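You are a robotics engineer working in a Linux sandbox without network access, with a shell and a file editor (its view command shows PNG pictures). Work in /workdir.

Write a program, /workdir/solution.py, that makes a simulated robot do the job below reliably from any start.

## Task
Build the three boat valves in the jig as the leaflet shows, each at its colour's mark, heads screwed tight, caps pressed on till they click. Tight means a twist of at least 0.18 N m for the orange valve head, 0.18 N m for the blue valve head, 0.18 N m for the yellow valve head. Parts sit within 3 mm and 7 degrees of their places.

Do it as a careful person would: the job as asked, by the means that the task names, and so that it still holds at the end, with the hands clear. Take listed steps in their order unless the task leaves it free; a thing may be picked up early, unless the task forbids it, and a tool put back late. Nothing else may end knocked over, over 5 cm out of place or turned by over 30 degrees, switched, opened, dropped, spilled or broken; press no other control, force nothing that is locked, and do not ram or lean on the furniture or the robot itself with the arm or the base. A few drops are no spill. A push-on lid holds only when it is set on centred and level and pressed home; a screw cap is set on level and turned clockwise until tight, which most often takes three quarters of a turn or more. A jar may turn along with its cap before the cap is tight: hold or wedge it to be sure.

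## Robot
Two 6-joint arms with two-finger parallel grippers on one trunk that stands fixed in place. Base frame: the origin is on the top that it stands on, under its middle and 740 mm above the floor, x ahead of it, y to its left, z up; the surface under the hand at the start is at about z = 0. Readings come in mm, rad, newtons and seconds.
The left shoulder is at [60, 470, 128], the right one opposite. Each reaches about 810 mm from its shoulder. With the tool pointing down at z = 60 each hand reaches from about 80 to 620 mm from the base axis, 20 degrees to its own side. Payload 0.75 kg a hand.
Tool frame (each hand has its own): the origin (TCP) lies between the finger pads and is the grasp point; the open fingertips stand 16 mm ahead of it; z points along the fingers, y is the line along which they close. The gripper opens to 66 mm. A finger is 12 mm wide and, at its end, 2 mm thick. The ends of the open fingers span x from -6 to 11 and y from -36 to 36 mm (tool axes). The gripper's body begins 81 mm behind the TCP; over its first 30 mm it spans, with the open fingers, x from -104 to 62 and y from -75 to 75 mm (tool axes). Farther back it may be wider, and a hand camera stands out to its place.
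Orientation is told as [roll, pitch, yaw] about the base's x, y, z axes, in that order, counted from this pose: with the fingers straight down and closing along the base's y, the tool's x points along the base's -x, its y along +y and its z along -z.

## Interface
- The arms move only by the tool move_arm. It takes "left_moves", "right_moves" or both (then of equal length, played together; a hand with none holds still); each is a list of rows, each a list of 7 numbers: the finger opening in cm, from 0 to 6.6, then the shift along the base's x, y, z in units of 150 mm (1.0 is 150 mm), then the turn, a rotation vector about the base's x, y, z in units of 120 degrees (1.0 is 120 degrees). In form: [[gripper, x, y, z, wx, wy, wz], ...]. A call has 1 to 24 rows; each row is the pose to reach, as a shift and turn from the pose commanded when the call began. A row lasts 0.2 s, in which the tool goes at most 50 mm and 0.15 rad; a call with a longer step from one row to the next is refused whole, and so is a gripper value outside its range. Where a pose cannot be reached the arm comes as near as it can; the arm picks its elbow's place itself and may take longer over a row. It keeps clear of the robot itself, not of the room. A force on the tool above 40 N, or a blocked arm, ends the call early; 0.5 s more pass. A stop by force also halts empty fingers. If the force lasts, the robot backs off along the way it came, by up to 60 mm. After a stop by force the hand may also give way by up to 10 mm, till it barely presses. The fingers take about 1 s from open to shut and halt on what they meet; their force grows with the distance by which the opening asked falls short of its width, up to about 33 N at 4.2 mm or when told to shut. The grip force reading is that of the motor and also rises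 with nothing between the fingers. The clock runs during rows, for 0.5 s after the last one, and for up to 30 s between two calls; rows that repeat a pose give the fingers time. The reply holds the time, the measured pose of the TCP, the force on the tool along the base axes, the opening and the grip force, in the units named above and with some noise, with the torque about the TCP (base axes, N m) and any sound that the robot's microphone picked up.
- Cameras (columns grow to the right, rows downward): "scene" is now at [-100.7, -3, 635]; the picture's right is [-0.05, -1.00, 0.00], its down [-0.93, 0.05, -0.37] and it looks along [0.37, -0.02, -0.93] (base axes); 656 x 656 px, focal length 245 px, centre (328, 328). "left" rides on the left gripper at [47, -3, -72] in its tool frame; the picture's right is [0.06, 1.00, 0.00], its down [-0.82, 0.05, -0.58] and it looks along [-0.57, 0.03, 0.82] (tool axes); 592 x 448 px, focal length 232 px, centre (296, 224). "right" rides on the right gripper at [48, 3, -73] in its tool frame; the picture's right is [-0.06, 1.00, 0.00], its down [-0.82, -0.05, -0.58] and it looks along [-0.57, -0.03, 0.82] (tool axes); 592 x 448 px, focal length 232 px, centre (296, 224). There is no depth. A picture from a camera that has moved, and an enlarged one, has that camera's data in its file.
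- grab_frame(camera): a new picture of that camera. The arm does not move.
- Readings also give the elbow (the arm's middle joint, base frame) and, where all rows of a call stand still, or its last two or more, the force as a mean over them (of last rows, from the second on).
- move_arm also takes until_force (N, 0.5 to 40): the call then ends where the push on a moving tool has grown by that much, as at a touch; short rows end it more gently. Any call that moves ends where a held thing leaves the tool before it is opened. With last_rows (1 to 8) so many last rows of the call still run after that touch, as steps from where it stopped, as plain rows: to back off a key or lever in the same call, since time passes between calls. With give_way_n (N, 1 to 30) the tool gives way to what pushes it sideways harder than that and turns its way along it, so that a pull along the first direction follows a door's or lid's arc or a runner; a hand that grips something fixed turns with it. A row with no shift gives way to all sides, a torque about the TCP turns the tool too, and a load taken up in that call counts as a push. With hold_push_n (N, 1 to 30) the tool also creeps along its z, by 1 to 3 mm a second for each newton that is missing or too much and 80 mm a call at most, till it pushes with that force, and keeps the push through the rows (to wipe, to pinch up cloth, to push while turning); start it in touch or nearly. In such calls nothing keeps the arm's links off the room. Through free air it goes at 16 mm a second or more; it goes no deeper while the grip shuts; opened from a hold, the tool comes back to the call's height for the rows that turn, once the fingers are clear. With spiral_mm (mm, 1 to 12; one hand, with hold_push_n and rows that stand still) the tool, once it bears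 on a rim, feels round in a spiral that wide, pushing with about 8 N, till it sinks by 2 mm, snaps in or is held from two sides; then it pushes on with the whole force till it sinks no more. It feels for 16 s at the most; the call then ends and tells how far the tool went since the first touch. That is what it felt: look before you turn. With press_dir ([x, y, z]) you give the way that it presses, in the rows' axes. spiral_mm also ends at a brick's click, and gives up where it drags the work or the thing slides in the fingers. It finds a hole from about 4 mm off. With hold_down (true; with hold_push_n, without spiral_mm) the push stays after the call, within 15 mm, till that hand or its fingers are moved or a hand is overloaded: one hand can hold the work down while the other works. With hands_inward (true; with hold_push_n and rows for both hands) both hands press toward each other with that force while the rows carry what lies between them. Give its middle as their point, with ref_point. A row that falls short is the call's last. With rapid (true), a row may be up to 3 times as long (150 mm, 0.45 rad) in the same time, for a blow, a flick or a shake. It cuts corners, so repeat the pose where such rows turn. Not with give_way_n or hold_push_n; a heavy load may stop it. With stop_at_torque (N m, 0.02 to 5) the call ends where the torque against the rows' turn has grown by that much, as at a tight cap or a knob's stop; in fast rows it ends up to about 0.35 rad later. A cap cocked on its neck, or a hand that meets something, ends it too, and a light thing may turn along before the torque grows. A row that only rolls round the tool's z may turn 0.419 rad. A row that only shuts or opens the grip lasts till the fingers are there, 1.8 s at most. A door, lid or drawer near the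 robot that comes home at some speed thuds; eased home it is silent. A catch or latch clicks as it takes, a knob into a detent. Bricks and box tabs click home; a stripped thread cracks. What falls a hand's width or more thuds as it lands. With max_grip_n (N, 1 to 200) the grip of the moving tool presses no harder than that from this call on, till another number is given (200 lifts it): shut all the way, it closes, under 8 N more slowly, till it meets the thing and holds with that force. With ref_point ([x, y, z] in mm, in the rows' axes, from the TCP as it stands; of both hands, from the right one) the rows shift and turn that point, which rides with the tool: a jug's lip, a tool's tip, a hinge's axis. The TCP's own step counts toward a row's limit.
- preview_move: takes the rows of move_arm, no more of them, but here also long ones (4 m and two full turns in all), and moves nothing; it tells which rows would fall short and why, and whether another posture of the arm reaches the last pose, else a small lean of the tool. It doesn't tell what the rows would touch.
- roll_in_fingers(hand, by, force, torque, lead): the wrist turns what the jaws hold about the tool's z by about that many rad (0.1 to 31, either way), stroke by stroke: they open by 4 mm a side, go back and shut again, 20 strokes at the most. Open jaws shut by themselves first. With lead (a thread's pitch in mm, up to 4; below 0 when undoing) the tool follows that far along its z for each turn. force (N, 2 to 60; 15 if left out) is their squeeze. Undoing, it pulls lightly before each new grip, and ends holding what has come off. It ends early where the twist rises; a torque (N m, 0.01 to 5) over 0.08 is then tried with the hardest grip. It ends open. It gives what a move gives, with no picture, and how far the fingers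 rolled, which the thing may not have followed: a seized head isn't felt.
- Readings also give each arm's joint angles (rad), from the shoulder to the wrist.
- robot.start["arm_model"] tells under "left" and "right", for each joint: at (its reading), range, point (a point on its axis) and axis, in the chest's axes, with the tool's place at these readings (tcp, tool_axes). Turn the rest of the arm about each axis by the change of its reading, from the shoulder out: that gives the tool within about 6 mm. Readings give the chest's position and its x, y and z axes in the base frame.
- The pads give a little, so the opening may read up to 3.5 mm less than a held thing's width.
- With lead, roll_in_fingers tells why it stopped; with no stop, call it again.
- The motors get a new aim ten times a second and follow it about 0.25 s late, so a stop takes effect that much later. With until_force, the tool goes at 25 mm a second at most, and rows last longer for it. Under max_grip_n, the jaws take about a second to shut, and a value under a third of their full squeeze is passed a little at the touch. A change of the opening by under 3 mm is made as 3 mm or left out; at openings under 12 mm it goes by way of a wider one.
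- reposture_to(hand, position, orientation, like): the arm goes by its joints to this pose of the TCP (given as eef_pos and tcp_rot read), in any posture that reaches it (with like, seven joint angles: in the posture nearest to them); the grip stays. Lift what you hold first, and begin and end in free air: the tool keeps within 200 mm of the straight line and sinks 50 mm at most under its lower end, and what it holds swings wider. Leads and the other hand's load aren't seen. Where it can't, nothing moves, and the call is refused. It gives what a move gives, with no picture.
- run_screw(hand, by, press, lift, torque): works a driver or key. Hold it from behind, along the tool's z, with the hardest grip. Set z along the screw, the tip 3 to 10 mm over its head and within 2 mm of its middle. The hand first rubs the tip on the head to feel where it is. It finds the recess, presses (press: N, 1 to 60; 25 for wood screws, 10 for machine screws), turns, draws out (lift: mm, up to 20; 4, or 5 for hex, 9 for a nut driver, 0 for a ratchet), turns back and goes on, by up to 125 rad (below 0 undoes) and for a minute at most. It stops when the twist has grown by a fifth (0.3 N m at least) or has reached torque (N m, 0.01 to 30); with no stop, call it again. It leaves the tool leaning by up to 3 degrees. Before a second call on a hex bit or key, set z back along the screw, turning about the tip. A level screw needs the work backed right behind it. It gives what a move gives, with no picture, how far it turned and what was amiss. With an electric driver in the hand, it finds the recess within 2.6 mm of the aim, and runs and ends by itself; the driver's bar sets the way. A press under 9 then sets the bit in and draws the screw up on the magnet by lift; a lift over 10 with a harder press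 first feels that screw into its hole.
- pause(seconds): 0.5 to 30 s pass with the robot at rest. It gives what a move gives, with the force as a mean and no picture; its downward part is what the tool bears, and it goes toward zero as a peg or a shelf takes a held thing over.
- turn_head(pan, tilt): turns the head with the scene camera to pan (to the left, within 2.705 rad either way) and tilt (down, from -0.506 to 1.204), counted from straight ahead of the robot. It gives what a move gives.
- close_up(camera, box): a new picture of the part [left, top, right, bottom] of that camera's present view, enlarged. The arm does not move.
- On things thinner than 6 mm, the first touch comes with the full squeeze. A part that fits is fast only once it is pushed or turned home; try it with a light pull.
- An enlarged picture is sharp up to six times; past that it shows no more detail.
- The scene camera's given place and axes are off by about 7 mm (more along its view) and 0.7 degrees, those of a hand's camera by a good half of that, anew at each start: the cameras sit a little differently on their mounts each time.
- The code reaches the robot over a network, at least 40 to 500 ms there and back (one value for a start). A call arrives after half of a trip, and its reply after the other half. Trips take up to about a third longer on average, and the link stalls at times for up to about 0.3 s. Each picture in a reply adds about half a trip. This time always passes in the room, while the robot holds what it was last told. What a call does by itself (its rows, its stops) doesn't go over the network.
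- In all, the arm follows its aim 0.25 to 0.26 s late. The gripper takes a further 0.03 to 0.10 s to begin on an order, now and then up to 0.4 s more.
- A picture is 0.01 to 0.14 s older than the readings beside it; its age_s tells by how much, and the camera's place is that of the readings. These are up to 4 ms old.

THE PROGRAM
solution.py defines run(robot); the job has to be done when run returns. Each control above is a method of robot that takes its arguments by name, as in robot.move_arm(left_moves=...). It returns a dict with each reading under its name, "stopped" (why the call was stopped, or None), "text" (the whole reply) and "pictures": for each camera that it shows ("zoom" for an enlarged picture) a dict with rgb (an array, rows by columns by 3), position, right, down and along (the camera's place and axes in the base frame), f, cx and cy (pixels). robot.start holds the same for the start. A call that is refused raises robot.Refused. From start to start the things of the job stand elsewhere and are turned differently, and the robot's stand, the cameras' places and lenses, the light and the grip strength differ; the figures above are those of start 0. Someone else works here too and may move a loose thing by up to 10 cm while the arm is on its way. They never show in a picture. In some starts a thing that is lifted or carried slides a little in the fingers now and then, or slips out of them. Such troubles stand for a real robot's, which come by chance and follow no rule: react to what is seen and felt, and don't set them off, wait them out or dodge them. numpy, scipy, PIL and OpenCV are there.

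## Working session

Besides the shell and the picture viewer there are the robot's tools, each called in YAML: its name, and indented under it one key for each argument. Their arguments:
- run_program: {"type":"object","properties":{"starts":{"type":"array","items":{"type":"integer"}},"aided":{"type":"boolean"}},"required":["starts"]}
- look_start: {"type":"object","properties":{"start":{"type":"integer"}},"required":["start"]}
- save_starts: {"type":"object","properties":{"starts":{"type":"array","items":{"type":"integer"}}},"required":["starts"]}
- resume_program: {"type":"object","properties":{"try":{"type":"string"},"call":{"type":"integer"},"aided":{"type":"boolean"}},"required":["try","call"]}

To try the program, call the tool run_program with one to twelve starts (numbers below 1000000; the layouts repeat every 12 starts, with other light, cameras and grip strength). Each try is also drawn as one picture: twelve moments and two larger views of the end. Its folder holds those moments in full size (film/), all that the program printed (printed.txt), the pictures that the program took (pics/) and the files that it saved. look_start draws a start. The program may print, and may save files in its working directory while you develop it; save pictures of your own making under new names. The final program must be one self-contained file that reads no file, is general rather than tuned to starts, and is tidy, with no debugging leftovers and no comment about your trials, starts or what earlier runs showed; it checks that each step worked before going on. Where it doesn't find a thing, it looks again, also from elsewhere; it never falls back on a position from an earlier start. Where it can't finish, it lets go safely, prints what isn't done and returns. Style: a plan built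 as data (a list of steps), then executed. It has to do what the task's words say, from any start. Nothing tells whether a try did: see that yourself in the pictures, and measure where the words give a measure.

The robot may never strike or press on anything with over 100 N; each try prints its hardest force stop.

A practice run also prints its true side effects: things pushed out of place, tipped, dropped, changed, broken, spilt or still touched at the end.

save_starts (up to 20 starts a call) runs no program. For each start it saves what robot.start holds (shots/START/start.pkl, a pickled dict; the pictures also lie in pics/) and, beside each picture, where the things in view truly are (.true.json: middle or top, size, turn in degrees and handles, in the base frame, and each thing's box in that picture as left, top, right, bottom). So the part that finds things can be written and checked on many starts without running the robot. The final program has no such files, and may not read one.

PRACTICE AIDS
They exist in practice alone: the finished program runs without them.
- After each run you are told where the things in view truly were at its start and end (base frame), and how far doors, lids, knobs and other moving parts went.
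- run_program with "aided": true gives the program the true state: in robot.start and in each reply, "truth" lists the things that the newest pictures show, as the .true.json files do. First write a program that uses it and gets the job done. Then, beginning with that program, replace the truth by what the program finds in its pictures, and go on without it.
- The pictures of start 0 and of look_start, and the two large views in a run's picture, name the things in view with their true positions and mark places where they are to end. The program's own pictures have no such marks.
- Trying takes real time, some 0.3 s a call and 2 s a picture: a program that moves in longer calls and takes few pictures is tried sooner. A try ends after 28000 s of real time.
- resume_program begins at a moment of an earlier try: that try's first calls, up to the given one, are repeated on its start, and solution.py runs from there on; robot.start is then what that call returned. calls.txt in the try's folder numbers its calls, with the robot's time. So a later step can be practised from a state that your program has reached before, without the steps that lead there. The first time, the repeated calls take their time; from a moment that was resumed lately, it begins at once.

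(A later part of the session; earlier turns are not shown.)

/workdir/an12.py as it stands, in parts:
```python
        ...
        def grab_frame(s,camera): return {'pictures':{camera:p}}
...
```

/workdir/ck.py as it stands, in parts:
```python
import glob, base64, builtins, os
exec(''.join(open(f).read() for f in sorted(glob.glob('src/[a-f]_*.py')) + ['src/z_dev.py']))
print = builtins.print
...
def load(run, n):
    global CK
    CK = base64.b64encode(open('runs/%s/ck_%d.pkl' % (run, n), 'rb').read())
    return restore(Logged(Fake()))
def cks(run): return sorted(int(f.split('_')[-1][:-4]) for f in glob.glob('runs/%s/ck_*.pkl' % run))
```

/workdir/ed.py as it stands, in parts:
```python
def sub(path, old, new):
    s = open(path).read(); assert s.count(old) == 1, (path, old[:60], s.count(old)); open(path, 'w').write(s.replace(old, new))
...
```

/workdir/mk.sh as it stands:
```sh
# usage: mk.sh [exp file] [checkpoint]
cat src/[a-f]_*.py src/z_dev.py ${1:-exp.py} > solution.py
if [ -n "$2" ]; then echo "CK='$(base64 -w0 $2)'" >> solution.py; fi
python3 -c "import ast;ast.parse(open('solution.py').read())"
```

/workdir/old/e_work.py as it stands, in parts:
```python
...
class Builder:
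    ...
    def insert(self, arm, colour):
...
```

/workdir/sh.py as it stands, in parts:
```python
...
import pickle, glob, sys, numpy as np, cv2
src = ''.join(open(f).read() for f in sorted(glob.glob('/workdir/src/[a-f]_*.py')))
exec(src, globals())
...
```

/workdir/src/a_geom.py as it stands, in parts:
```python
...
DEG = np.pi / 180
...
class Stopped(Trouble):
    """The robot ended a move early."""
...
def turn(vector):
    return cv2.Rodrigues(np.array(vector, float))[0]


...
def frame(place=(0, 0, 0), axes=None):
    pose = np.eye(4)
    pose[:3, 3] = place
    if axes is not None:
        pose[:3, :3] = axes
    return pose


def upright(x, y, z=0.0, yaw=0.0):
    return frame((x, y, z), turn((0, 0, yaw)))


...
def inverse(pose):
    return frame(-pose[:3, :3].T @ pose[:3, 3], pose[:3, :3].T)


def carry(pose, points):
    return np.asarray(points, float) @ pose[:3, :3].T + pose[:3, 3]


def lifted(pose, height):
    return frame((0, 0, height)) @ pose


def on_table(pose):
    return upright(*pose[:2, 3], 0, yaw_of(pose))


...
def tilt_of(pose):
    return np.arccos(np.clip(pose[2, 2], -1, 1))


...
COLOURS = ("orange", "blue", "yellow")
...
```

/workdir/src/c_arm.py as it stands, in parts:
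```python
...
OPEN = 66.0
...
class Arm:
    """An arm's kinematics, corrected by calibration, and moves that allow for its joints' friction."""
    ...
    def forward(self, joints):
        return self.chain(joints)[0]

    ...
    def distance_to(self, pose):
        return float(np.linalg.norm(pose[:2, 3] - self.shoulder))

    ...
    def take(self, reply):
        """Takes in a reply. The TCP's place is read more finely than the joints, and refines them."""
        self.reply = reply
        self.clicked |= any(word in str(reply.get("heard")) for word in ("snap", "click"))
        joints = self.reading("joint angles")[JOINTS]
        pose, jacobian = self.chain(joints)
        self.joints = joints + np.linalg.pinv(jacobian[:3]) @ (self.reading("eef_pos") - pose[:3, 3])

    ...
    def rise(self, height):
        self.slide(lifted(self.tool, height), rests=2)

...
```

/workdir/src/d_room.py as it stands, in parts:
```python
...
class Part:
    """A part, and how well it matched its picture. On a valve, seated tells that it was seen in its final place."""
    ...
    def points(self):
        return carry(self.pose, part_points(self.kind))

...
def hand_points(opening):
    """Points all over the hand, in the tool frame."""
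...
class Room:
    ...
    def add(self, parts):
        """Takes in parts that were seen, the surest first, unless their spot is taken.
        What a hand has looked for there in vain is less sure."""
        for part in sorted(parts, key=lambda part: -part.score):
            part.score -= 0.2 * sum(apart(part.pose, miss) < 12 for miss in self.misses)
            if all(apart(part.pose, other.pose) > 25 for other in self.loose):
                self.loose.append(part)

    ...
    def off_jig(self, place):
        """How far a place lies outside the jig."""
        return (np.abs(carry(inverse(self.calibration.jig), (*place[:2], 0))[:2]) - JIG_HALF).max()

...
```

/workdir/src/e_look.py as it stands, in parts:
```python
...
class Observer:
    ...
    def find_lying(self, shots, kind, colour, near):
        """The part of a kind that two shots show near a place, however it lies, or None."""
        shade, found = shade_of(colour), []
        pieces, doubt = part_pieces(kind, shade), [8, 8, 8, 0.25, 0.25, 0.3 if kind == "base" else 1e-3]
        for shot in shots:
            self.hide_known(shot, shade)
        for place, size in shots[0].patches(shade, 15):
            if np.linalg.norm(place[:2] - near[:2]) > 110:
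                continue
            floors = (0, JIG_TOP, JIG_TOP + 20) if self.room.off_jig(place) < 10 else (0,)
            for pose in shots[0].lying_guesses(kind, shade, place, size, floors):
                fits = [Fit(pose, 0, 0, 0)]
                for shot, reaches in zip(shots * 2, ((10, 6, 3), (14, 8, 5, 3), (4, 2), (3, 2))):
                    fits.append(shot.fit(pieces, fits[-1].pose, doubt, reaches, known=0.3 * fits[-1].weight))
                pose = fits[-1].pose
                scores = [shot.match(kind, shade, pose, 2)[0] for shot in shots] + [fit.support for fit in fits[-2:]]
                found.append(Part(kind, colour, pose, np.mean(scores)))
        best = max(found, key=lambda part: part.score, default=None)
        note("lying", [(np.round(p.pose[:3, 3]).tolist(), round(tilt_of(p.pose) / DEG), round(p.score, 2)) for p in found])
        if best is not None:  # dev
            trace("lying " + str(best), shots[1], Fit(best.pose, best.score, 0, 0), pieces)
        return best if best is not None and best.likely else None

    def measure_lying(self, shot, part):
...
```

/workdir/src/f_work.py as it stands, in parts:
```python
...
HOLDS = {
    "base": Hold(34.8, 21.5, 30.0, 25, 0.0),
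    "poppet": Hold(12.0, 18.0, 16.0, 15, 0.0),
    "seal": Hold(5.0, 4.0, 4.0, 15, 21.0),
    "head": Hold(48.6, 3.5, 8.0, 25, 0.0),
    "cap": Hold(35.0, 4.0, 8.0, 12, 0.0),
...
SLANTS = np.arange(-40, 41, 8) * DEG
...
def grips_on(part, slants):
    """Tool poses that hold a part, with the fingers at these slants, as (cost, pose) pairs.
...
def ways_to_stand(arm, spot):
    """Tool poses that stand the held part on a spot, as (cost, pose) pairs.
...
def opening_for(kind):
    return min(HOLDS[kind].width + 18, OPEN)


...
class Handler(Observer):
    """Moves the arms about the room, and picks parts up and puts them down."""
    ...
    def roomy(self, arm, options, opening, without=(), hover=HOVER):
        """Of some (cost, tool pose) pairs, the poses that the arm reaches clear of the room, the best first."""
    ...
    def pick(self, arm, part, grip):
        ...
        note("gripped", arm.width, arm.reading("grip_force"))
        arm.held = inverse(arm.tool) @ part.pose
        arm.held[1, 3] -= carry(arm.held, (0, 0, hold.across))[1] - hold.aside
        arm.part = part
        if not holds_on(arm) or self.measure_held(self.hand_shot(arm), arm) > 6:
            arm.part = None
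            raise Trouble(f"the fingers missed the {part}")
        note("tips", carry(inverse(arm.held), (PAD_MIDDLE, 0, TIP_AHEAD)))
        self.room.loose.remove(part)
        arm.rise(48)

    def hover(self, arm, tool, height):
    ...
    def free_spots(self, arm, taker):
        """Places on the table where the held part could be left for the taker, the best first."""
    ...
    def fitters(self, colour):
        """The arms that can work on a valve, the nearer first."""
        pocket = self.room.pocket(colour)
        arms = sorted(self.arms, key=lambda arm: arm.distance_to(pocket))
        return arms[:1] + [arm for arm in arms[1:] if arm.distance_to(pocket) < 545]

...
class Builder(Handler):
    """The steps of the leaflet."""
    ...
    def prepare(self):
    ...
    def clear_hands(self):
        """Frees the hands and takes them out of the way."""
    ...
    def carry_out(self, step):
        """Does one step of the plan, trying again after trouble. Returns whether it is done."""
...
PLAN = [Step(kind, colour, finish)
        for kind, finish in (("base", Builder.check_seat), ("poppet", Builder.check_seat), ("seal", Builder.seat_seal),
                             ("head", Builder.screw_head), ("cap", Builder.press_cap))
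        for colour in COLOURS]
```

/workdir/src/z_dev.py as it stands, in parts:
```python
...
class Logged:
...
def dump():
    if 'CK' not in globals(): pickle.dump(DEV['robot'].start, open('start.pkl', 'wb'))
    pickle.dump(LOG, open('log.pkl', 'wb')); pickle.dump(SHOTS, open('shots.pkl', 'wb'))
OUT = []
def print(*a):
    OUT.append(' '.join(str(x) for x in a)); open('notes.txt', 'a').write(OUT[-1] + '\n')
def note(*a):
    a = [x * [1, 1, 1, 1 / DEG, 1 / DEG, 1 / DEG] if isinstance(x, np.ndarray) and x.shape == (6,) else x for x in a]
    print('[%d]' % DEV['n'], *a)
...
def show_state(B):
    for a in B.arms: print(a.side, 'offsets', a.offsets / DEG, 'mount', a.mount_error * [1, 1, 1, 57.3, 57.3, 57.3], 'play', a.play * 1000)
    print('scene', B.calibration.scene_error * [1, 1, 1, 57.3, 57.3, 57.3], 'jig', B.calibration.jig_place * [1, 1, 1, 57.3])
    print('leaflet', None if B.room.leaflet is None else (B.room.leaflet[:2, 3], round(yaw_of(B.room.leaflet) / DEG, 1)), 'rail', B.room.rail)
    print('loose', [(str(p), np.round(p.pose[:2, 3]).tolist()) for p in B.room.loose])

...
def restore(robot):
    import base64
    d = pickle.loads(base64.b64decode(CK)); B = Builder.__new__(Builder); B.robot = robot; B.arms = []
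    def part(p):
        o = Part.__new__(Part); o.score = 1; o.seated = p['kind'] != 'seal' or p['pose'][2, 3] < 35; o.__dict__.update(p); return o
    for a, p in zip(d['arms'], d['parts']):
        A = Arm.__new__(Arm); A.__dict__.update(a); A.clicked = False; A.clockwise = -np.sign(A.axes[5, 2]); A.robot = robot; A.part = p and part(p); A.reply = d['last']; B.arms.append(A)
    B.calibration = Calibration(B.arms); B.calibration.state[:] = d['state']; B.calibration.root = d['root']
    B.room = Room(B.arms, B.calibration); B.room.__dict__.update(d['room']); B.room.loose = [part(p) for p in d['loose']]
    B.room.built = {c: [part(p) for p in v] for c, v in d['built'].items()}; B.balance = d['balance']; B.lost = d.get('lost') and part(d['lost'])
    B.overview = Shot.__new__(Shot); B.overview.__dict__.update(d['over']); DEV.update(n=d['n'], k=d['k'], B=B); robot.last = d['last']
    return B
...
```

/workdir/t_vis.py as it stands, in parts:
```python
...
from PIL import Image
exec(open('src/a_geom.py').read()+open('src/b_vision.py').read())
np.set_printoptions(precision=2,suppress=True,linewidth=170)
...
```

```bash
cd /workdir && cat > /tmp/e3.py <<'E'
import sys; sys.path.insert(0, '/workdir')
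from ed import *
A, B, C, D, E_, F = ['src/' + n for n in ('a_geom.py', 'b_vision.py', 'c_arm.py', 'd_room.py', 'e_look.py', 'f_work.py')]
sub(F, '''        self.room.loose.remove(part)
        arm.rise(48)''', '''        self.room.loose.remove(part)
        part.score = 1.0
        arm.rise(48)''')
sub(E_, '''        return best if best is not None and best.likely else None
''', '''        if best is None or not best.likely:
            return None
        if best.standing:
            best.pose = on_table(best.pose)
        return best
''')
sub('src/z_dev.py', "B.room.__dict__.update(d['room']);", "B.room.__dict__.update(d['room']);")
E
python3 /tmp/e3.py; cat > /tmp/t.py <<'E'
import sys; sys.path.insert(0,'/workdir')
from ck import *
import time
for run in ('026_start4','026_start7','026_start8','026_start10'):
    B=load(run, cks(run)[0]); print(run, B.calibration.jig_place, [[a.side[0] for a in B.fitters(c)] for c in COLOURS])
    for p in B.room.loose:
        t=time.time(); o=[]
        for a in B.arms:
            d=B.roomy(a, grips_on(p,[0]), opening_for(p.kind), [p]); s=B.roomy(a, grips_on(p,SLANTS), opening_for(p.kind), [p])
            o.append('%s %d/%d %s'%(a.side[0],len(d),len(s), '%.0f'%(180-tilt_of(s[0])/DEG) if s else '-'))
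        if min(a.distance_to(p.pose) for a in B.arms)<200 or np.hypot(*p.pose[:2,3])<150 or p.pose[0,3]>430: print('  ',p,p.pose[:2,3].round(),o,'%.1fs'%(time.time()-t))
    a=B.arms[0]; p=B.room.loose.pop(); a.part=p; g=list(grips_on(p,[0.5]))[0][1]; a.held=inverse(g)@p.pose
    t=time.time(); sp=list(B.free_spots(a,B.arms[1])); print('  spots',len(sp),[s[:2,3].tolist() for s in sp[:6]],'%.1fs'%(time.time()-t))
    w=list(ways_to_stand(a,sp[0])); print('  ways',len(w),[(round(c,1),round(tilt_of(t@a.held)/DEG,1),round(180-tilt_of(t)/DEG),(t@a.held)[:3,3].round(1)) for c,t in w[::24]])
# lying poppet
p=Part('poppet','white',upright(300,200,0,1.0)@frame(axes=turn((0,106*DEG,0))),1); p.pose=lifted(p.pose,-p.points[:,2].min())
a=B.arms[0]; g=B.roomy(a,grips_on(p,SLANTS),30,[p]); print(len(g),[(round(180-tilt_of(t)/DEG),carry(inverse(p.pose)@t,(2.8,0,16.5)).round(1)) for t in g[:3]])
a.part=p; a.held=inverse(g[0])@p.pose
w=list(ways_to_stand(a,upright(300,300))); print('  ways',len(w),[(round(c,1),round(tilt_of(t@a.held)/DEG,1),round(180-tilt_of(t)/DEG),(t@a.held)[:3,3].round(1), carry(t,hand_points(12))[:,2].min().round(1)) for c,t in w[::24]])
E
python3 /tmp/t.py
```

```text
026_start4 [274.76  46.01   0.19  -0.  ] [['l'], ['l'], ['r']]
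   yellow base [206. 480.] ['l 16/139 0', 'r 0/0 -'] 1.9s
   orange base [448. 182.] ['l 11/130 0', 'r 0/0 -'] 1.8s
   white poppet [445.  78.] ['l 13/108 0', 'r 0/14 32'] 1.9s
   white poppet [116. 287.] ['l 23/201 0', 'r 0/0 -'] 1.8s
   blue cap [ 486. -228.] ['l 0/0 -', 'r 11/137 0'] 1.8s
   blue head [ 96. -76.] ['l 16/97 0', 'r 14/151 0'] 1.5s
   black seal [451. 281.] ['l 8/116 0', 'r 0/0 -'] 1.8s
   black seal [564. 416.] ['l 22/170 0', 'r 0/0 -'] 1.8s
  spots 36 [[120.0, 15.0], [105.0, 45.0], [90.0, 75.0], [120.0, -15.0], [120.0, 75.0], [105.0, 120.0]] 1.4s
  ways 48 [(np.float64(2.4), np.float64(4.6), 24, array([120. ,  15. ,   1.8])), (np.float64(0.0), np.float64(0.0), 29, array([120.,  15.,   0.]))]
026_start7 [ 273.39 -100.57    0.24   -0.  ] [['r', 'l'], ['r'], ['r']]
   yellow cap [ 132. -307.] ['l 0/0 -', 'r 20/171 0'] 1.9s
   orange base [469. 201.] ['l 16/180 0', 'r 0/0 -'] 1.9s
   white poppet [432. -90.] ['l 0/20 32', 'r 17/151 0'] 1.9s
   orange cap [ 248. -440.] ['l 0/0 -', 'r 22/189 0'] 1.9s
   black seal [174. 335.] ['l 21/166 0', 'r 0/0 -'] 2.0s
   black seal [594. 256.] ['l 3/72 0', 'r 0/0 -'] 2.1s
  spots 53 [[150.0, 0.0], [150.0, 30.0], [150.0, 60.0], [120.0, 0.0], [120.0, 30.0], [180.0, 0.0]] 1.5s
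  ways 48 [(np.float64(2.4), np.float64(4.6), 24, array([150. ,   0. ,   1.8])), (np.float64(0.0), np.float64(0.0), 29, array([150.,   0.,   0.]))]
026_start8 [ 165.69 -100.25    0.07    0.  ] [['r', 'l'], ['r'], ['r']]
   yellow head [ 138. -309.] ['l 0/0 -', 'r 21/168 0'] 1.9s
   white poppet [197. 344.] ['l 23/199 0', 'r 0/0 -'] 2.0s
   yellow cap [ 186. -382.] ['l 0/0 -', 'r 17/131 0'] 1.7s
   orange cap [ 190. -500.] ['l 0/0 -', 'r 0/17 16'] 1.8s
   black seal [220. 415.] ['l 20/154 0', 'r 0/0 -'] 2.1s
  spots 46 [[285.0, 15.0], [315.0, 15.0], [270.0, -15.0], [270.0, 45.0], [330.0, -15.0], [255.0, 15.0]] 1.5s
  ways 48 [(np.float64(2.4), np.float64(4.6), 24, array([285. ,  15. ,   1.8])), (np.float64(0.0), np.float64(0.0), 29, array([285.,  15.,   0.]))]
026_start10 [274.69 -46.23   0.11   0.01] [['l'], ['r'], ['r']]
   orange base [568. 282.] ['l 7/91 0', 'r 0/0 -'] 1.9s
   yellow cap [ 224. -411.] ['l 0/0 -', 'r 21/176 0'] 2.0s
   black seal [157. 344.] ['l 17/145 0', 'r 0/0 -'] 1.8s
  spots 51 [[150.0, -75.0], [150.0, 75.0], [120.0, 75.0], [120.0, -75.0], [165.0, -45.0], [90.0, 75.0]] 1.4s
  ways 48 [(np.float64(2.4), np.float64(4.6), 24, array([150. , -75. ,   1.8])), (np.float64(0.0), np.float64(0.0), 29, array([150., -75.,   0.]))]
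58 [(40, array([ 3.1,  0. , 15.8])), (40, array([ 2.4, -0. , 15.6])), (42, array([ 0.5,  0.9, 15.1]))]
  ways 72 [(np.float64(22.0), np.float64(42.0), 24, array([300., 300.,   8.]), np.float64(15.5)), (np.float64(17.8), np.float64(34.0), 32, array([300. , 300. ,   6.7]), np.float64(15.3)), (np.float64(13.6), np.float64(26.0), 40, array([300. , 300. ,   5.3]), np.float64(14.7))]
```

```bash
cd /workdir && grep -c "def examine" src/f_work.py && grep -n "part.score = 1.0" src/f_work.py && cat > exp_drop.py <<'E'
_rows = Arm.rows
_travel = Handler.travel
def travel_dropping(self, arm, posture, **o):
    DEV['carrying'] = arm.part is not None and DEV.get('drop')
    try: return _travel(self, arm, posture, **o)
    finally: DEV['carrying'] = False
Handler.travel = travel_dropping
_send = Arm.send
def send_dropping(self, aims, **o):
    if not DEV.get('carrying') or len(aims) < 4: return _send(self, aims, **o)
    rng, B = DEV['rng'], DEV['B']; DEV['carrying'] = DEV['drop'] = False
    off = np.array([B.room.off_jig((self.forward(a + self.offsets) @ self.held)[:3, 3]) for a in aims])
    near = np.flatnonzero(off < 30)
    k = int(rng.choice(near)) if len(near) and rng.random() < 0.75 else int(rng.integers(len(aims)))
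    k = max(k - 1, 0); first = max(k - 10, 0)
    if first: _send(self, aims[:first])
    batch = aims[first:k + 1] + [aims[min(k + 1, len(aims) - 1)]] * 3
    rows = self.rows(batch)
    for r in rows[self.side + '_moves'][k - first:]: r[0] = min(HOLDS[self.part.kind].width + 14, OPEN) / 10
    self.take(self.robot.move_arm(**rows)); self.aim, self.preload = self.joints, np.zeros(6)
    self.opening = min(HOLDS[self.part.kind].width + 14, OPEN); _send(self, [self.aim] * 3)
    at = (self.tool @ self.held)[:3, 3]; self.robot.grab_frame(camera='scene')
    c = [t for t in DEV['robot'].truth or [] if t['name'].endswith(self.part.kind) and t['name'].startswith(self.part.colour)]
    c.sort(key=lambda t: np.hypot(*(np.array(t['centre'][:2]) - at[:2])))
    print('DROP', DEV['n'], self.part, at.round(), 'off %.0f' % B.room.off_jig(at), [(t['centre'], t['tilt']) for t in c[:1]])
    raise Stopped('dropped on purpose')
Arm.send = send_dropping
def run(robot):
    import builtins
    robot = Logged(robot); t0 = time.time(); failed = set()
    try:
        if 'CK' in globals(): B = restore(robot)
        else: B = DEV['B'] = Builder(robot); B.prepare(); show_state(B)
        rng = DEV['rng'] = np.random.default_rng(int(abs(B.calibration.state).sum() * 1000))
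        for step in PLAN:
            built = B.room.built[step.colour]
            if step.colour in failed or any(p.kind == step.kind and (p.seated or p is not built[-1]) for p in built): continue
            note('=====', step.kind, step.colour); DEV['drop'] = rng.random() < {'base': 0.3, 'poppet': 0.5, 'seal': 0.5, 'head': 0.5, 'cap': 0.7}[step.kind]
            if not B.carry_out(step):
                failed.add(step.colour); print('FAILED', step.kind, step.colour)
                try: B.clear_hands()
                except Trouble as t: print('clear', t)
        B.clear_hands()
    except Exception: print(traceback.format_exc())
    dump()
    builtins.print('\n'.join([l[:150] for l in OUT if l.startswith(('DROP', 'FAILED', 'Trace'))][-14:]), 'calls %d real %.0f' % (DEV['n'], time.time() - t0))
E
sh mk.sh exp_drop.py
```

```text
1
188:        part.score = 1.0
```

run_program:
  starts: [16,19,20,22,13,14,15,12]
  aided: true

```text
start 16: the program ran to its end; ended at 3181 s after 2333 calls; force stops 0; side effects: boat cap blue is still touched; picture: runs/028_start16/film.png
truly, at the start (base frame, mm): orange valve base middle [442.0, 187.0, 17.0], turned -1.0 degrees; white poppet middle [110.0, 292.0, 13.0], turned 70.0 degrees; black seal middle [174.0, 85.0, 4.0], turned 11.0 degrees; blue valve base middle [358.0, -36.0, 17.0], turned 179.0 degrees; white poppet middle [278.0, 323.0, 13.0], turned 178.0 degrees; black seal middle [447.0, 286.0, 4.0], turned -169.0 degrees; yellow valve base middle [200.0, 486.0, 17.0], turned -115.0 degrees; white poppet middle [440.0, 83.0, 13.0], turned 108.0 degrees; black seal middle [559.0, 421.0, 4.0], turned -139.0 degrees; orange valve head middle [380.0, -122.0, 14.0], turned -73.0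 degrees; orange dust cap middle [322.0, -267.0, 8.0], turned 89.0 degrees; blue valve head middle [90.0, -72.0, 14.0], turned 66.0 degrees; blue dust cap middle [482.0, -224.0, 8.0], turned 145.0 degrees; yellow valve head middle [187.0, -21.0, 14.0], turned -11.0 degrees; yellow dust cap middle [200.0, -188.0, 8.0], turned -134.0 degrees; leaflet middle [605.0, 51.0, 133.0], turned -88.0 degrees
truly, at the end (base frame, mm): orange valve base middle [271.0, 145.0, 30.0], turned 89.0 degrees; white poppet middle [271.0, 145.0, 46.0], turned 83.0 degrees; blue valve base middle [269.0, 50.0, 30.0], turned 90.0 degrees; white poppet middle [270.0, 49.0, 46.0], turned 138.0 degrees; black seal middle [319.0, 93.0, 24.0], turned 27.0 degrees; yellow valve base middle [269.0, -45.0, 30.0], turned 90.0 degrees; white poppet middle [269.0, -44.0, 46.0], turned -69.0 degrees; black seal middle [269.0, 51.0, 35.0], turned 177.0 degrees; orange valve head middle [271.0, 145.0, 53.0], turned -83.0 degrees; orange dust cap middle [386.0, 169.0, 8.0], turned -59.0 degrees; blue valve head middle [269.0, 50.0, 53.0], turned 102.0 degrees; blue dust cap middle [323.0, 471.0, 215.0], turned -149.0 degrees; yellow valve head middle [189.0, -24.0, 14.0], turned -13.0 degrees; yellow dust cap middle [200.0, -188.0, 8.0], turned -134.0 degrees
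DROP 102 blue base [345.  -9.  78.] off 19 [([355.0, -40.0, 17.0], 0)]
DROP 199 yellow base [123.  11.  13.] off 98 [([129.0, 22.0, 17.0], 0)]
DROP 340 white poppet [ 342. -120.   65.] off 19 [([348.0, -41.0, 9.0], 106)]
DROP 575 black seal [314.  73. 103.] off -13 [([319.0, 93.0, 24.0], 180)]
FAILED seal yellow
DROP 1020 orange head [303. -97.  97.] off -3 [([370.0, -154.0, 15.0], 176)]
DROP 1424 orange cap [273. -67.  81.] off -34 [([283.0, -237.0, 8.0], 180)]
FAILED cap orange
DROP 1886 blue cap [312. -22. 159.] off -14 [([470.0, -162.0, 8.0], 180)]
FAILED cap blue calls 2333 real 3592

start 19: the program ran to its end; ended at 1128 s after 839 calls; force stops 0; side effects: none; picture: runs/028_start19/film.png
truly, at the start (base frame, mm): orange valve base middle [465.0, 202.0, 17.0], turned 104.0 degrees; white poppet middle [394.0, 267.0, 13.0], turned 176.0 degrees; black seal middle [590.0, 259.0, 4.0], turned -115.0 degrees; blue valve base middle [151.0, -105.0, 17.0], turned 109.0 degrees; white poppet middle [428.0, -89.0, 13.0], turned -126.0 degrees; black seal middle [169.0, 337.0, 4.0], turned -160.0 degrees; yellow valve base middle [197.0, 187.0, 17.0], turned -59.0 degrees; white poppet middle [295.0, 113.0, 13.0], turned 125.0 degrees; black seal middle [374.0, 89.0, 4.0], turned -24.0 degrees; orange valve head middle [404.0, -208.0, 14.0], turned -113.0 degrees; orange dust cap middle [245.0, -441.0, 8.0], turned 107.0 degrees; blue valve head middle [157.0, -220.0, 14.0], turned 117.0 degrees; blue dust cap middle [261.0, -560.0, 8.0], turned 130.0 degrees; yellow valve head middle [350.0, -335.0, 14.0], turned -7.0 degrees; yellow dust cap middle [129.0, -307.0, 8.0], turned 101.0 degrees; leaflet middle [609.0, -76.0, 133.0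], turned -90.0 degrees
truly, at the end (base frame, mm): orange valve base middle [286.0, 24.0, 37.0], turned 5.0 degrees; white poppet middle [394.0, 267.0, 13.0], turned 176.0 degrees; black seal middle [590.0, 259.0, 4.0], turned -115.0 degrees; blue valve base middle [270.0, -101.0, 30.0], turned 90.0 degrees; white poppet middle [286.0, 25.0, 53.0], turned -151.0 degrees; black seal middle [169.0, 337.0, 4.0], turned -160.0 degrees; yellow valve base middle [271.0, -196.0, 30.0], turned -90.0 degrees; white poppet middle [337.0, 103.0, 9.0], turned -175.0 degrees; black seal middle [284.0, 23.0, 56.0], turned 144.0 degrees; orange valve head middle [404.0, -208.0, 14.0], turned -113.0 degrees; orange dust cap middle [245.0, -441.0, 8.0], turned 107.0 degrees; blue valve head middle [157.0, -220.0, 14.0], turned 117.0 degrees; blue dust cap middle [261.0, -560.0, 8.0], turned 130.0 degrees; yellow valve head middle [350.0, -335.0, 14.0], turned -7.0 degrees; yellow dust cap middle [129.0, -307.0, 8.0], turned 101.0 degrees
DROP 223 white poppet [296. -13.  72.] off -31 [([349.0, -31.0, 13.0], 0)]
DROP 300 white poppet [221.  48.  65.] off 3 [([271.0, -7.0, 46.0], 0)]
FAILED poppet blue
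FAILED poppet yellow
DROP 615 black seal [290.   5. 105.] off -37 [([287.0, 10.0, 39.0], 48)]
FAILED seal orange calls 839 real 1125

start 20: the program ran to its end; ended at 4530 s after 3338 calls; force stops 0; side effects: none; picture: runs/028_start20/film.png
truly, at the start (base frame, mm): orange valve base middle [381.0, 403.0, 17.0], turned 173.0 degrees; white poppet middle [296.0, 124.0, 13.0], turned -118.0 degrees; black seal middle [-43.0, 215.0, 4.0], turned -61.0 degrees; blue valve base middle [146.0, 114.0, 17.0], turned 141.0 degrees; white poppet middle [140.0, 243.0, 13.0], turned 97.0 degrees; black seal middle [225.0, 415.0, 4.0], turned 92.0 degrees; yellow valve base middle [307.0, -88.0, 17.0], turned 176.0 degrees; white poppet middle [201.0, 343.0, 13.0], turned -19.0 degrees; black seal middle [413.0, 213.0, 4.0], turned 21.0 degrees; orange valve head middle [323.0, -263.0, 14.0], turned -159.0 degrees; orange dust cap middle [193.0, -502.0, 8.0], turned -56.0 degrees; blue valve head middle [58.0, -265.0, 14.0], turned -152.0 degrees; blue dust cap middle [228.0, -321.0, 8.0], turned -101.0 degrees; yellow valve head middle [142.0, -308.0, 14.0], turned -103.0 degrees; yellow dust cap middle [190.0, -384.0, 8.0], turned -4.0 degrees; leaflet middle [508.0, -144.0, 133.0], turned -82.0 degrees
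truly, at the end (base frame, mm): orange valve base middle [170.0, -6.0, 30.0], turned 90.0 degrees; white poppet middle [169.0, -6.0, 46.0], turned -148.0 degrees; black seal middle [116.0, 42.0, 16.0], turned -61.0 degrees; blue valve base middle [170.0, -101.0, 30.0], turned 90.0 degrees; white poppet middle [171.0, -101.0, 46.0], turned 71.0 degrees; black seal middle [331.0, 207.0, 4.0], turned 66.0 degrees; yellow valve base middle [171.0, -196.0, 30.0], turned -90.0 degrees; white poppet middle [171.0, -196.0, 46.0], turned -24.0 degrees; black seal middle [170.0, -101.0, 35.0], turned -11.0 degrees; orange valve head middle [323.0, -263.0, 14.0], turned -159.0 degrees; orange dust cap middle [193.0, -502.0, 8.0], turned -56.0 degrees; blue valve head middle [170.0, -101.0, 53.0], turned 139.0 degrees; blue dust cap middle [170.0, -101.0, 63.0], turned -71.0 degrees; yellow valve head middle [142.0, -308.0, 14.0], turned -103.0 degrees; yellow dust cap middle [190.0, -384.0, 8.0], turned -4.0 degrees; leaflet middle [508.0, -144.0, 133.0], turned -82.0 degrees
DROP 239 white poppet [271.  74.  68.] off 50 [([218.0, 87.0, 13.0], 0)]
DROP 426 black seal [167.  -5.  63.] off -52 [([110.0, 23.0, 18.0], 41)]
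FAILED seal orange
DROP 1715 black seal [111.  28. 125.] off 4 [([90.0, 43.0, 4.0], 180)]
DROP 1968 black seal [340. 159.  77.] off 118 [([331.0, 207.0, 4.0], 0)]
FAILED seal yellow
DROP 3047 blue head [ 171. -100.   63.] off -51 [([132.0, -135.0, 34.0], 0)] calls 3338 real 4684

start 22: the program ran to its end; ended at 2040 s after 1461 calls; force stops 0; side effects: none; picture: runs/028_start22/film.png
truly, at the start (base frame, mm): orange valve base middle [566.0, 274.0, 17.0], turned -59.0 degrees; white poppet middle [260.0, 398.0, 13.0], turned 147.0 degrees; black seal middle [157.0, 343.0, 4.0], turned 152.0 degrees; blue valve base middle [360.0, 9.0, 17.0], turned 117.0 degrees; white poppet middle [146.0, 6.0, 13.0], turned 65.0 degrees; black seal middle [72.0, 234.0, 4.0], turned 23.0 degrees; yellow valve base middle [282.0, 150.0, 17.0], turned 65.0 degrees; white poppet middle [199.0, 128.0, 13.0], turned 31.0 degrees; black seal middle [405.0, 480.0, 4.0], turned -105.0 degrees; orange valve head middle [390.0, -140.0, 14.0], turned -179.0 degrees; orange dust cap middle [313.0, -414.0, 8.0], turned -6.0 degrees; blue valve head middle [46.0, -229.0, 14.0], turned 133.0 degrees; blue dust cap middle [377.0, -320.0, 8.0], turned 37.0 degrees; yellow valve head middle [281.0, -245.0, 14.0], turned 105.0 degrees; yellow dust cap middle [214.0, -415.0, 8.0], turned -96.0 degrees; leaflet middle [602.0, -31.0, 133.0], turned -81.0 degrees
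truly, at the end (base frame, mm): orange valve base middle [270.0, 46.0, 30.0], turned -90.0 degrees; white poppet middle [270.0, -52.0, 46.0], turned -87.0 degrees; black seal middle [270.0, -51.0, 35.0], turned -152.0 degrees; blue valve base middle [270.0, -51.0, 30.0], turned 90.0 degrees; white poppet middle [269.0, -145.0, 46.0], turned 158.0 degrees; black seal middle [269.0, 45.0, 35.0], turned 52.0 degrees; yellow valve base middle [270.0, -146.0, 30.0], turned 90.0 degrees; black seal middle [271.0, -146.0, 35.0], turned 3.0 degrees; orange valve head middle [270.0, 46.0, 53.0], turned -73.0 degrees; orange dust cap middle [270.0, 46.0, 63.0], turned 70.0 degrees; blue valve head middle [270.0, -51.0, 53.0], turned 98.0 degrees; blue dust cap middle [270.0, -51.0, 63.0], turned 77.0 degrees; yellow valve head middle [299.0, -146.0, 45.0], turned 80.0 degrees; yellow dust cap middle [214.0, -415.0, 8.0], turned -96.0 degrees
DROP 250 white poppet [294.  93.  71.] off -6 [([318.0, 134.0, 13.0], 0)]
DROP 310 white poppet [253. -36.  74.] off -36 [([270.0, 44.0, 46.0], 0)]
DROP 508 white poppet [ 149. -102.   72.] off 69 [([117.0, -107.0, 9.0], 106)]
DROP 610 black seal [268.  68.  72.] off -31 [([125.0, 210.0, 4.0], 0)]
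DROP 810 black seal [312. 103.  78.] off 4 [([340.0, 132.0, 4.0], 0)]
DROP 947 orange head [423.  38.  60.] off 102 [([434.0, 39.0, 14.0], 0)]
DROP 1171 yellow head [ 272. -143.   86.] off -52 [([299.0, -146.0, 45.0], 59)]
FAILED head yellow
DROP 1313 orange cap [148.  -0.  38.] off 68 [([156.0, -4.0, 8.0], 0)]
DROP 1391 blue cap [ 365. -201.   67.] off 40 [([364.0, -242.0, 8.0], 0)] calls 1461 real 2199

start 13: the program ran to its end; ended at 2048 s after 1460 calls; force stops 0; side effects: none; picture: runs/028_start13/film.png
truly, at the start (base frame, mm): orange valve base middle [181.0, 94.0, 17.0], turned 12.0 degrees; white poppet middle [413.0, 131.0, 13.0], turned -43.0 degrees; black seal middle [360.0, 285.0, 4.0], turned 55.0 degrees; blue valve base middle [532.0, 446.0, 17.0], turned 129.0 degrees; white poppet middle [431.0, 204.0, 13.0], turned -2.0 degrees; black seal middle [375.0, 47.0, 4.0], turned -4.0 degrees; yellow valve base middle [227.0, 264.0, 17.0], turned 141.0 degrees; white poppet middle [343.0, 401.0, 13.0], turned -50.0 degrees; black seal middle [265.0, 361.0, 4.0], turned -143.0 degrees; orange valve head middle [381.0, -145.0, 14.0], turned -168.0 degrees; orange dust cap middle [251.0, -276.0, 8.0], turned 128.0 degrees; blue valve head middle [112.0, -260.0, 14.0], turned 113.0 degrees; blue dust cap middle [320.0, -331.0, 8.0], turned 118.0 degrees; yellow valve head middle [168.0, -182.0, 14.0], turned -100.0 degrees; yellow dust cap middle [159.0, -347.0, 8.0], turned -61.0 degrees; leaflet middle [630.0, -6.0, 133.0], turned -91.0 degrees
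truly, at the end (base frame, mm): orange valve base middle [270.0, 95.0, 30.0], turned -90.0 degrees; white poppet middle [416.0, 127.0, 13.0], turned -43.0 degrees; black seal middle [271.0, 0.0, 35.0], turned -31.0 degrees; blue valve base middle [270.0, 1.0, 30.0], turned 90.0 degrees; white poppet middle [271.0, 0.0, 46.0], turned -86.0 degrees; black seal middle [375.0, 47.0, 4.0], turned -4.0 degrees; yellow valve base middle [236.0, 132.0, 37.0], turned 122.0 degrees; black seal middle [270.0, 96.0, 35.0], turned 85.0 degrees; orange valve head middle [270.0, 95.0, 53.0], turned -157.0 degrees; orange dust cap middle [276.0, 206.0, 8.0], turned -165.0 degrees; blue valve head middle [242.0, -20.0, 46.0], turned 118.0 degrees; blue dust cap middle [320.0, -331.0, 8.0], turned 118.0 degrees; yellow valve head middle [168.0, -182.0, 14.0], turned -100.0 degrees; yellow dust cap middle [159.0, -347.0, 8.0], turned -61.0 degrees
DROP 131 yellow base [197.  94.  55.] off 16 [([238.0, 133.0, 37.0], 0)]
FAILED base yellow
DROP 304 white poppet [367.  97.  62.] off 47 [([393.0, 107.0, 9.0], 106)]
DROP 409 black seal [270. 100.  68.] off -50 [([281.0, 116.0, 39.0], 48)]
DROP 582 black seal [337. 107.  68.] off 17 [([352.0, 145.0, 4.0], 0)]
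DROP 863 blue head [266.   7.  57.] off -51 [([242.0, -20.0, 46.0], 43)]
FAILED head blue
DROP 998 orange cap [226. -97.  53.] off -9 [([252.0, -276.0, 57.0], 0)]
FAILED cap orange calls 1460 real 2330

start 14: the program ran to its end; ended at 2480 s after 1905 calls; force stops 1, the hardest at 40 N; side effects: none; picture: runs/028_start14/film.png
truly, at the start (base frame, mm): orange valve base middle [382.0, 276.0, 17.0], turned -100.0 degrees; white poppet middle [399.0, 415.0, 13.0], turned 161.0 degrees; black seal middle [91.0, -32.0, 4.0], turned 149.0 degrees; blue valve base middle [383.0, -41.0, 17.0], turned -83.0 degrees; white poppet middle [234.0, 326.0, 13.0], turned -1.0 degrees; black seal middle [204.0, 264.0, 4.0], turned -75.0 degrees; yellow valve base middle [358.0, 77.0, 17.0], turned 100.0 degrees; white poppet middle [141.0, 133.0, 13.0], turned -99.0 degrees; black seal middle [203.0, 485.0, 4.0], turned 132.0 degrees; orange valve head middle [412.0, -151.0, 14.0], turned -31.0 degrees; orange dust cap middle [360.0, -398.0, 8.0], turned 108.0 degrees; blue valve head middle [191.0, -181.0, 14.0], turned 107.0 degrees; blue dust cap middle [587.0, -304.0, 8.0], turned 35.0 degrees; yellow valve head middle [420.0, -252.0, 14.0], turned -90.0 degrees; yellow dust cap middle [164.0, -334.0, 8.0], turned -152.0 degrees; leaflet middle [602.0, -10.0, 133.0], turned -84.0 degrees
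truly, at the end (base frame, mm): 
DROP 61 orange base [354. 211.  49.] off 62 [([368.0, 253.0, 17.0], 0)]
DROP 124 blue base [332. -17.  46.] off 12 [([382.0, -40.0, 17.0], 0)]
DROP 323 white poppet [311.  38.  70.] off -9 [([270.0, 95.0, 46.0], 0)]
DROP 524 black seal [302. 148.  67.] off -0 [([321.0, 200.0, 4.0], 0)]
DROP 960 blue head [237. -64.  96.] off -22 [([-50.0, -126.0, 14.0], 180)]
FAILED head blue
DROP 1244 yellow head [271. -92.  80.] off -50 [([199.0, -64.0, 16.0], 163)]
DROP 1715 orange cap [ 288. -119.   78.] off -26 [([360.0, -398.0, 8.0], 0)]
DROP 1844 yellow cap [ 253. -158.   86.] off 13 [([164.0, -334.0, 8.0], 0)] calls 1905 real 2669

start 15: the program ran to its end; ended at 2311 s after 1800 calls; force stops 0; side effects: none; picture: runs/028_start15/film.png
truly, at the start (base frame, mm): orange valve base middle [135.0, -49.0, 17.0], turned -92.0 degrees; white poppet middle [420.0, 127.0, 13.0], turned 115.0 degrees; black seal middle [405.0, 200.0, 4.0], turned 0.0 degrees; blue valve base middle [229.0, 358.0, 17.0], turned 135.0 degrees; white poppet middle [333.0, 109.0, 13.0], turned 58.0 degrees; black seal middle [236.0, 209.0, 4.0], turned -28.0 degrees; yellow valve base middle [437.0, -1.0, 17.0], turned 25.0 degrees; white poppet middle [452.0, 341.0, 13.0], turned 42.0 degrees; black seal middle [386.0, 313.0, 4.0], turned -152.0 degrees; orange valve head middle [426.0, -218.0, 14.0], turned 78.0 degrees; orange dust cap middle [441.0, -449.0, 8.0], turned 41.0 degrees; blue valve head middle [194.0, -294.0, 14.0], turned -176.0 degrees; blue dust cap middle [287.0, -297.0, 8.0], turned -94.0 degrees; yellow valve head middle [165.0, -199.0, 14.0], turned 71.0 degrees; yellow dust cap middle [227.0, -412.0, 8.0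], turned 29.0 degrees; leaflet middle [619.0, -101.0, 133.0], turned -89.0 degrees
truly, at the end (base frame, mm): orange valve base middle [270.0, 45.0, 30.0], turned -91.0 degrees; white poppet middle [270.0, -51.0, 46.0], turned 89.0 degrees; black seal middle [290.0, 88.0, 24.0], turned -12.0 degrees; blue valve base middle [270.0, -50.0, 30.0], turned 90.0 degrees; white poppet middle [269.0, -145.0, 46.0], turned 147.0 degrees; black seal middle [270.0, 46.0, 35.0], turned -42.0 degrees; yellow valve base middle [269.0, -145.0, 30.0], turned 90.0 degrees; black seal middle [270.0, -51.0, 35.0], turned 132.0 degrees; orange valve head middle [270.0, 45.0, 53.0], turned 149.0 degrees; orange dust cap middle [270.0, 45.0, 63.0], turned 102.0 degrees; blue valve head middle [270.0, -50.0, 53.0], turned -180.0 degrees; blue dust cap middle [146.0, -60.0, 8.0], turned -1.0 degrees; yellow valve head middle [165.0, -199.0, 14.0], turned 71.0 degrees; yellow dust cap middle [227.0, -412.0, 8.0], turned 29.0 degrees
DROP 79 orange base [224.   0.  51.] off -3 [([169.0, -32.0, 17.0], 0)]
DROP 313 white poppet [165. -43.  56.] off 56 [([144.0, 39.0, 9.0], 106)]
DROP 608 black seal [256.  45.  75.] off -35 [([271.0, 45.0, 35.0], 0)]
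FAILED seal yellow
DROP 1383 blue cap [274. -49.  88.] off -53 [([346.0, -176.0, 8.0], 180)]
FAILED cap blue calls 1800 real 2602

start 12: the program ran to its end; ended at 3328 s after 2463 calls; force stops 0; side effects: none; picture: runs/028_start12/film.png
truly, at the start (base frame, mm): orange valve base middle [385.0, 188.0, 17.0], turned -25.0 degrees; white poppet middle [172.0, 328.0, 13.0], turned 159.0 degrees; black seal middle [459.0, 332.0, 4.0], turned -30.0 degrees; blue valve base middle [271.0, 82.0, 17.0], turned -100.0 degrees; white poppet middle [537.0, 220.0, 13.0], turned -67.0 degrees; black seal middle [183.0, -89.0, 4.0], turned 14.0 degrees; yellow valve base middle [321.0, 298.0, 17.0], turned -136.0 degrees; white poppet middle [357.0, -106.0, 13.0], turned 150.0 degrees; black seal middle [446.0, 32.0, 4.0], turned 75.0 degrees; orange valve head middle [374.0, -223.0, 14.0], turned 15.0 degrees; orange dust cap middle [185.0, -406.0, 8.0], turned -57.0 degrees; blue valve head middle [95.0, -220.0, 14.0], turned -54.0 degrees; blue dust cap middle [365.0, -407.0, 8.0], turned 79.0 degrees; yellow valve head middle [416.0, -337.0, 14.0], turned 126.0 degrees; yellow dust cap middle [286.0, -435.0, 8.0], turned -5.0 degrees; leaflet middle [626.0, -37.0, 133.0], turned -87.0 degrees
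truly, at the end (base frame, mm): orange valve base middle [270.0, -5.0, 30.0], turned -90.0 degrees; white poppet middle [271.0, -100.0, 46.0], turned 85.0 degrees; black seal middle [270.0, -100.0, 35.0], turned -99.0 degrees; blue valve base middle [270.0, -100.0, 30.0], turned -90.0 degrees; white poppet middle [269.0, -194.0, 46.0], turned -47.0 degrees; yellow valve base middle [269.0, -195.0, 30.0], turned -90.0 degrees; black seal middle [209.0, -1.0, 17.0], turned -149.0 degrees; orange valve head middle [270.0, -5.0, 53.0], turned 126.0 degrees; orange dust cap middle [270.0, -5.0, 63.0], turned -31.0 degrees; blue valve head middle [270.0, -100.0, 53.0], turned -100.0 degrees; blue dust cap middle [270.0, -100.0, 63.0], turned 133.0 degrees; yellow valve head middle [416.0, -337.0, 14.0], turned 126.0 degrees; yellow dust cap middle [286.0, -435.0, 8.0], turned -5.0 degrees
DROP 62 orange base [324.  46.  48.] off 4 [([345.0, 87.0, 17.0], 0)]
DROP 139 blue base [342. -53.  90.] off 17 [([455.0, 29.0, 29.0], 104)]
DROP 302 yellow base [232.  55.  47.] off 12 [([175.0, 93.0, 17.0], 180)]
DROP 504 white poppet [194.  70.  59.] off 26 [([216.0, 141.0, 13.0], 0)]
DROP 606 white poppet [233.   8.  77.] off -14 [([270.0, -5.0, 46.0], 0)]
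DROP 1034 black seal [193. -19.  99.] off 27 [([209.0, -1.0, 17.0], 39)]
FAILED seal yellow
DROP 1866 orange head [303. -41. 100.] off -23 [([375.0, -221.0, 63.0], 0)]
DROP 2135 blue head [ 271. -100.   89.] off -52 [([81.0, -147.0, 14.0], 0)]
DROP 2313 orange cap [ 255. -332.   44.] off 81 [([232.0, -359.0, 8.0], 0)]
DROP 2402 blue cap [ 349. -213.   77.] off 25 [([363.0, -270.0, 8.0], 0)] calls 2463 real 3485
```

```bash
cd /workdir && for s in 16 19 22 13; do echo "== $s"; grep -v "^\[\|^left\|^right\|^scene\|^leaflet\|^loose" runs/028_start$s/notes.txt | sed "s/  */ /g; s/\.0\([],]\)/\1/g" | cut -c1-120 | uniq -c | sed 's/^ *//'; done
```

```text
== 16
1 DROP 102 blue base [345. -9. 78.] off 19 [([355, -40, 17], 0)]
1 blue base: dropped on purpose
1 DROP 199 yellow base [123. 11. 13.] off 98 [([129, 22, 17], 0)]
1 yellow base: dropped on purpose
1 DROP 340 white poppet [ 342. -120. 65.] off 19 [([348, -41, 9], 106)]
1 yellow poppet: dropped on purpose
2 yellow poppet: the fingers missed the white poppet
1 DROP 575 black seal [314. 73. 103.] off -13 [([319, 93, 24], 180)]
1 blue seal: dropped on purpose
1 yellow seal: no seal for the yellow valve is to be seen
1 FAILED seal yellow
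1 DROP 1020 orange head [303. -97. 97.] off -3 [([370, -154, 15], 176)]
1 orange head: dropped on purpose
5 orange head: the orange head is not where it was
1 DROP 1424 orange cap [273. -67. 81.] off -34 [([283, -237, 8], 180)]
1 orange cap: dropped on purpose
9 orange cap: the orange cap does not go into place
1 FAILED cap orange
1 DROP 1886 blue cap [312. -22. 159.] off -14 [([470, -162, 8], 180)]
1 blue cap: dropped on purpose
2 blue cap: the blue cap does not go into place
1 blue cap: the blue cap is not where it was
1 blue cap: the blue cap does not go into place
1 blue cap: the blue cap does not click
1 blue cap: the blue cap is not where it was set
1 blue cap: no cap for the blue valve is to be seen
1 FAILED cap blue
== 19
1 yellow base: the fingers missed the yellow base
1 DROP 223 white poppet [296. -13. 72.] off -31 [([349, -31, 13], 0)]
1 orange poppet: dropped on purpose
1 DROP 300 white poppet [221. 48. 65.] off 3 [([271, -7, 46], 0)]
1 blue poppet: dropped on purpose
4 blue poppet: the fingers missed the white poppet
5 blue poppet: the white poppet cannot be reached
1 FAILED poppet blue
10 yellow poppet: the white poppet cannot be reached
1 FAILED poppet yellow
1 DROP 615 black seal [290. 5. 105.] off -37 [([287, 10, 39], 48)]
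1 orange seal: dropped on purpose
9 orange seal: the orange valve is not in its pocket
1 FAILED seal orange
== 22
2 yellow base: the right hand was stopped: stopped in row 4 (right hand): the held thing left the tool; the commanded pose
1 DROP 250 white poppet [294. 93. 71.] off -6 [([318, 134, 13], 0)]
1 orange poppet: dropped on purpose
1 DROP 310 white poppet [253. -36. 74.] off -36 [([270, 44, 46], 0)]
1 blue poppet: dropped on purpose
1 blue poppet: the fingers missed the white poppet
1 blue poppet: the white poppet is not where it was
1 DROP 508 white poppet [ 149. -102. 72.] off 69 [([117, -107, 9], 106)]
1 yellow poppet: dropped on purpose
1 DROP 610 black seal [268. 68. 72.] off -31 [([125, 210, 4], 0)]
1 orange seal: dropped on purpose
1 blue seal: the right hand was stopped: stopped in row 9 (right hand): the held thing left the tool; the commanded pose i
1 DROP 810 black seal [312. 103. 78.] off 4 [([340, 132, 4], 0)]
1 yellow seal: dropped on purpose
1 DROP 947 orange head [423. 38. 60.] off 102 [([434, 39, 14], 0)]
1 orange head: dropped on purpose
1 DROP 1171 yellow head [ 272. -143. 86.] off -52 [([299, -146, 45], 59)]
1 yellow head: dropped on purpose
1 yellow head: the yellow head is not where it was set
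1 yellow head: no head for the yellow valve is to be seen
1 FAILED head yellow
1 DROP 1313 orange cap [148. -0. 38.] off 68 [([156, -4, 8], 0)]
1 orange cap: dropped on purpose
1 DROP 1391 blue cap [ 365. -201. 67.] off 40 [([364, -242, 8], 0)]
1 blue cap: dropped on purpose
== 13
1 DROP 131 yellow base [197. 94. 55.] off 16 [([238, 133, 37], 0)]
1 yellow base: dropped on purpose
9 yellow base: the yellow base cannot be reached
1 FAILED base yellow
1 DROP 304 white poppet [367. 97. 62.] off 47 [([393, 107, 9], 106)]
1 blue poppet: dropped on purpose
1 DROP 409 black seal [270. 100. 68.] off -50 [([281, 116, 39], 48)]
1 orange seal: dropped on purpose
1 orange seal: the black seal is not where it was set
1 orange seal: the fingers do not get round the black seal
1 DROP 582 black seal [337. 107. 68.] off 17 [([352, 145, 4], 0)]
1 blue seal: dropped on purpose
1 orange head: the orange valve does not look as it should
1 DROP 863 blue head [266. 7. 57.] off -51 [([242, -20, 46], 43)]
1 blue head: dropped on purpose
1 blue head: the blue head is not where it was set
1 blue head: no head for the blue valve is to be seen
1 FAILED head blue
1 DROP 998 orange cap [226. -97. 53.] off -9 [([252, -276, 57], 0)]
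1 orange cap: dropped on purpose
9 orange cap: the orange cap does not go into place
1 FAILED cap orange
```

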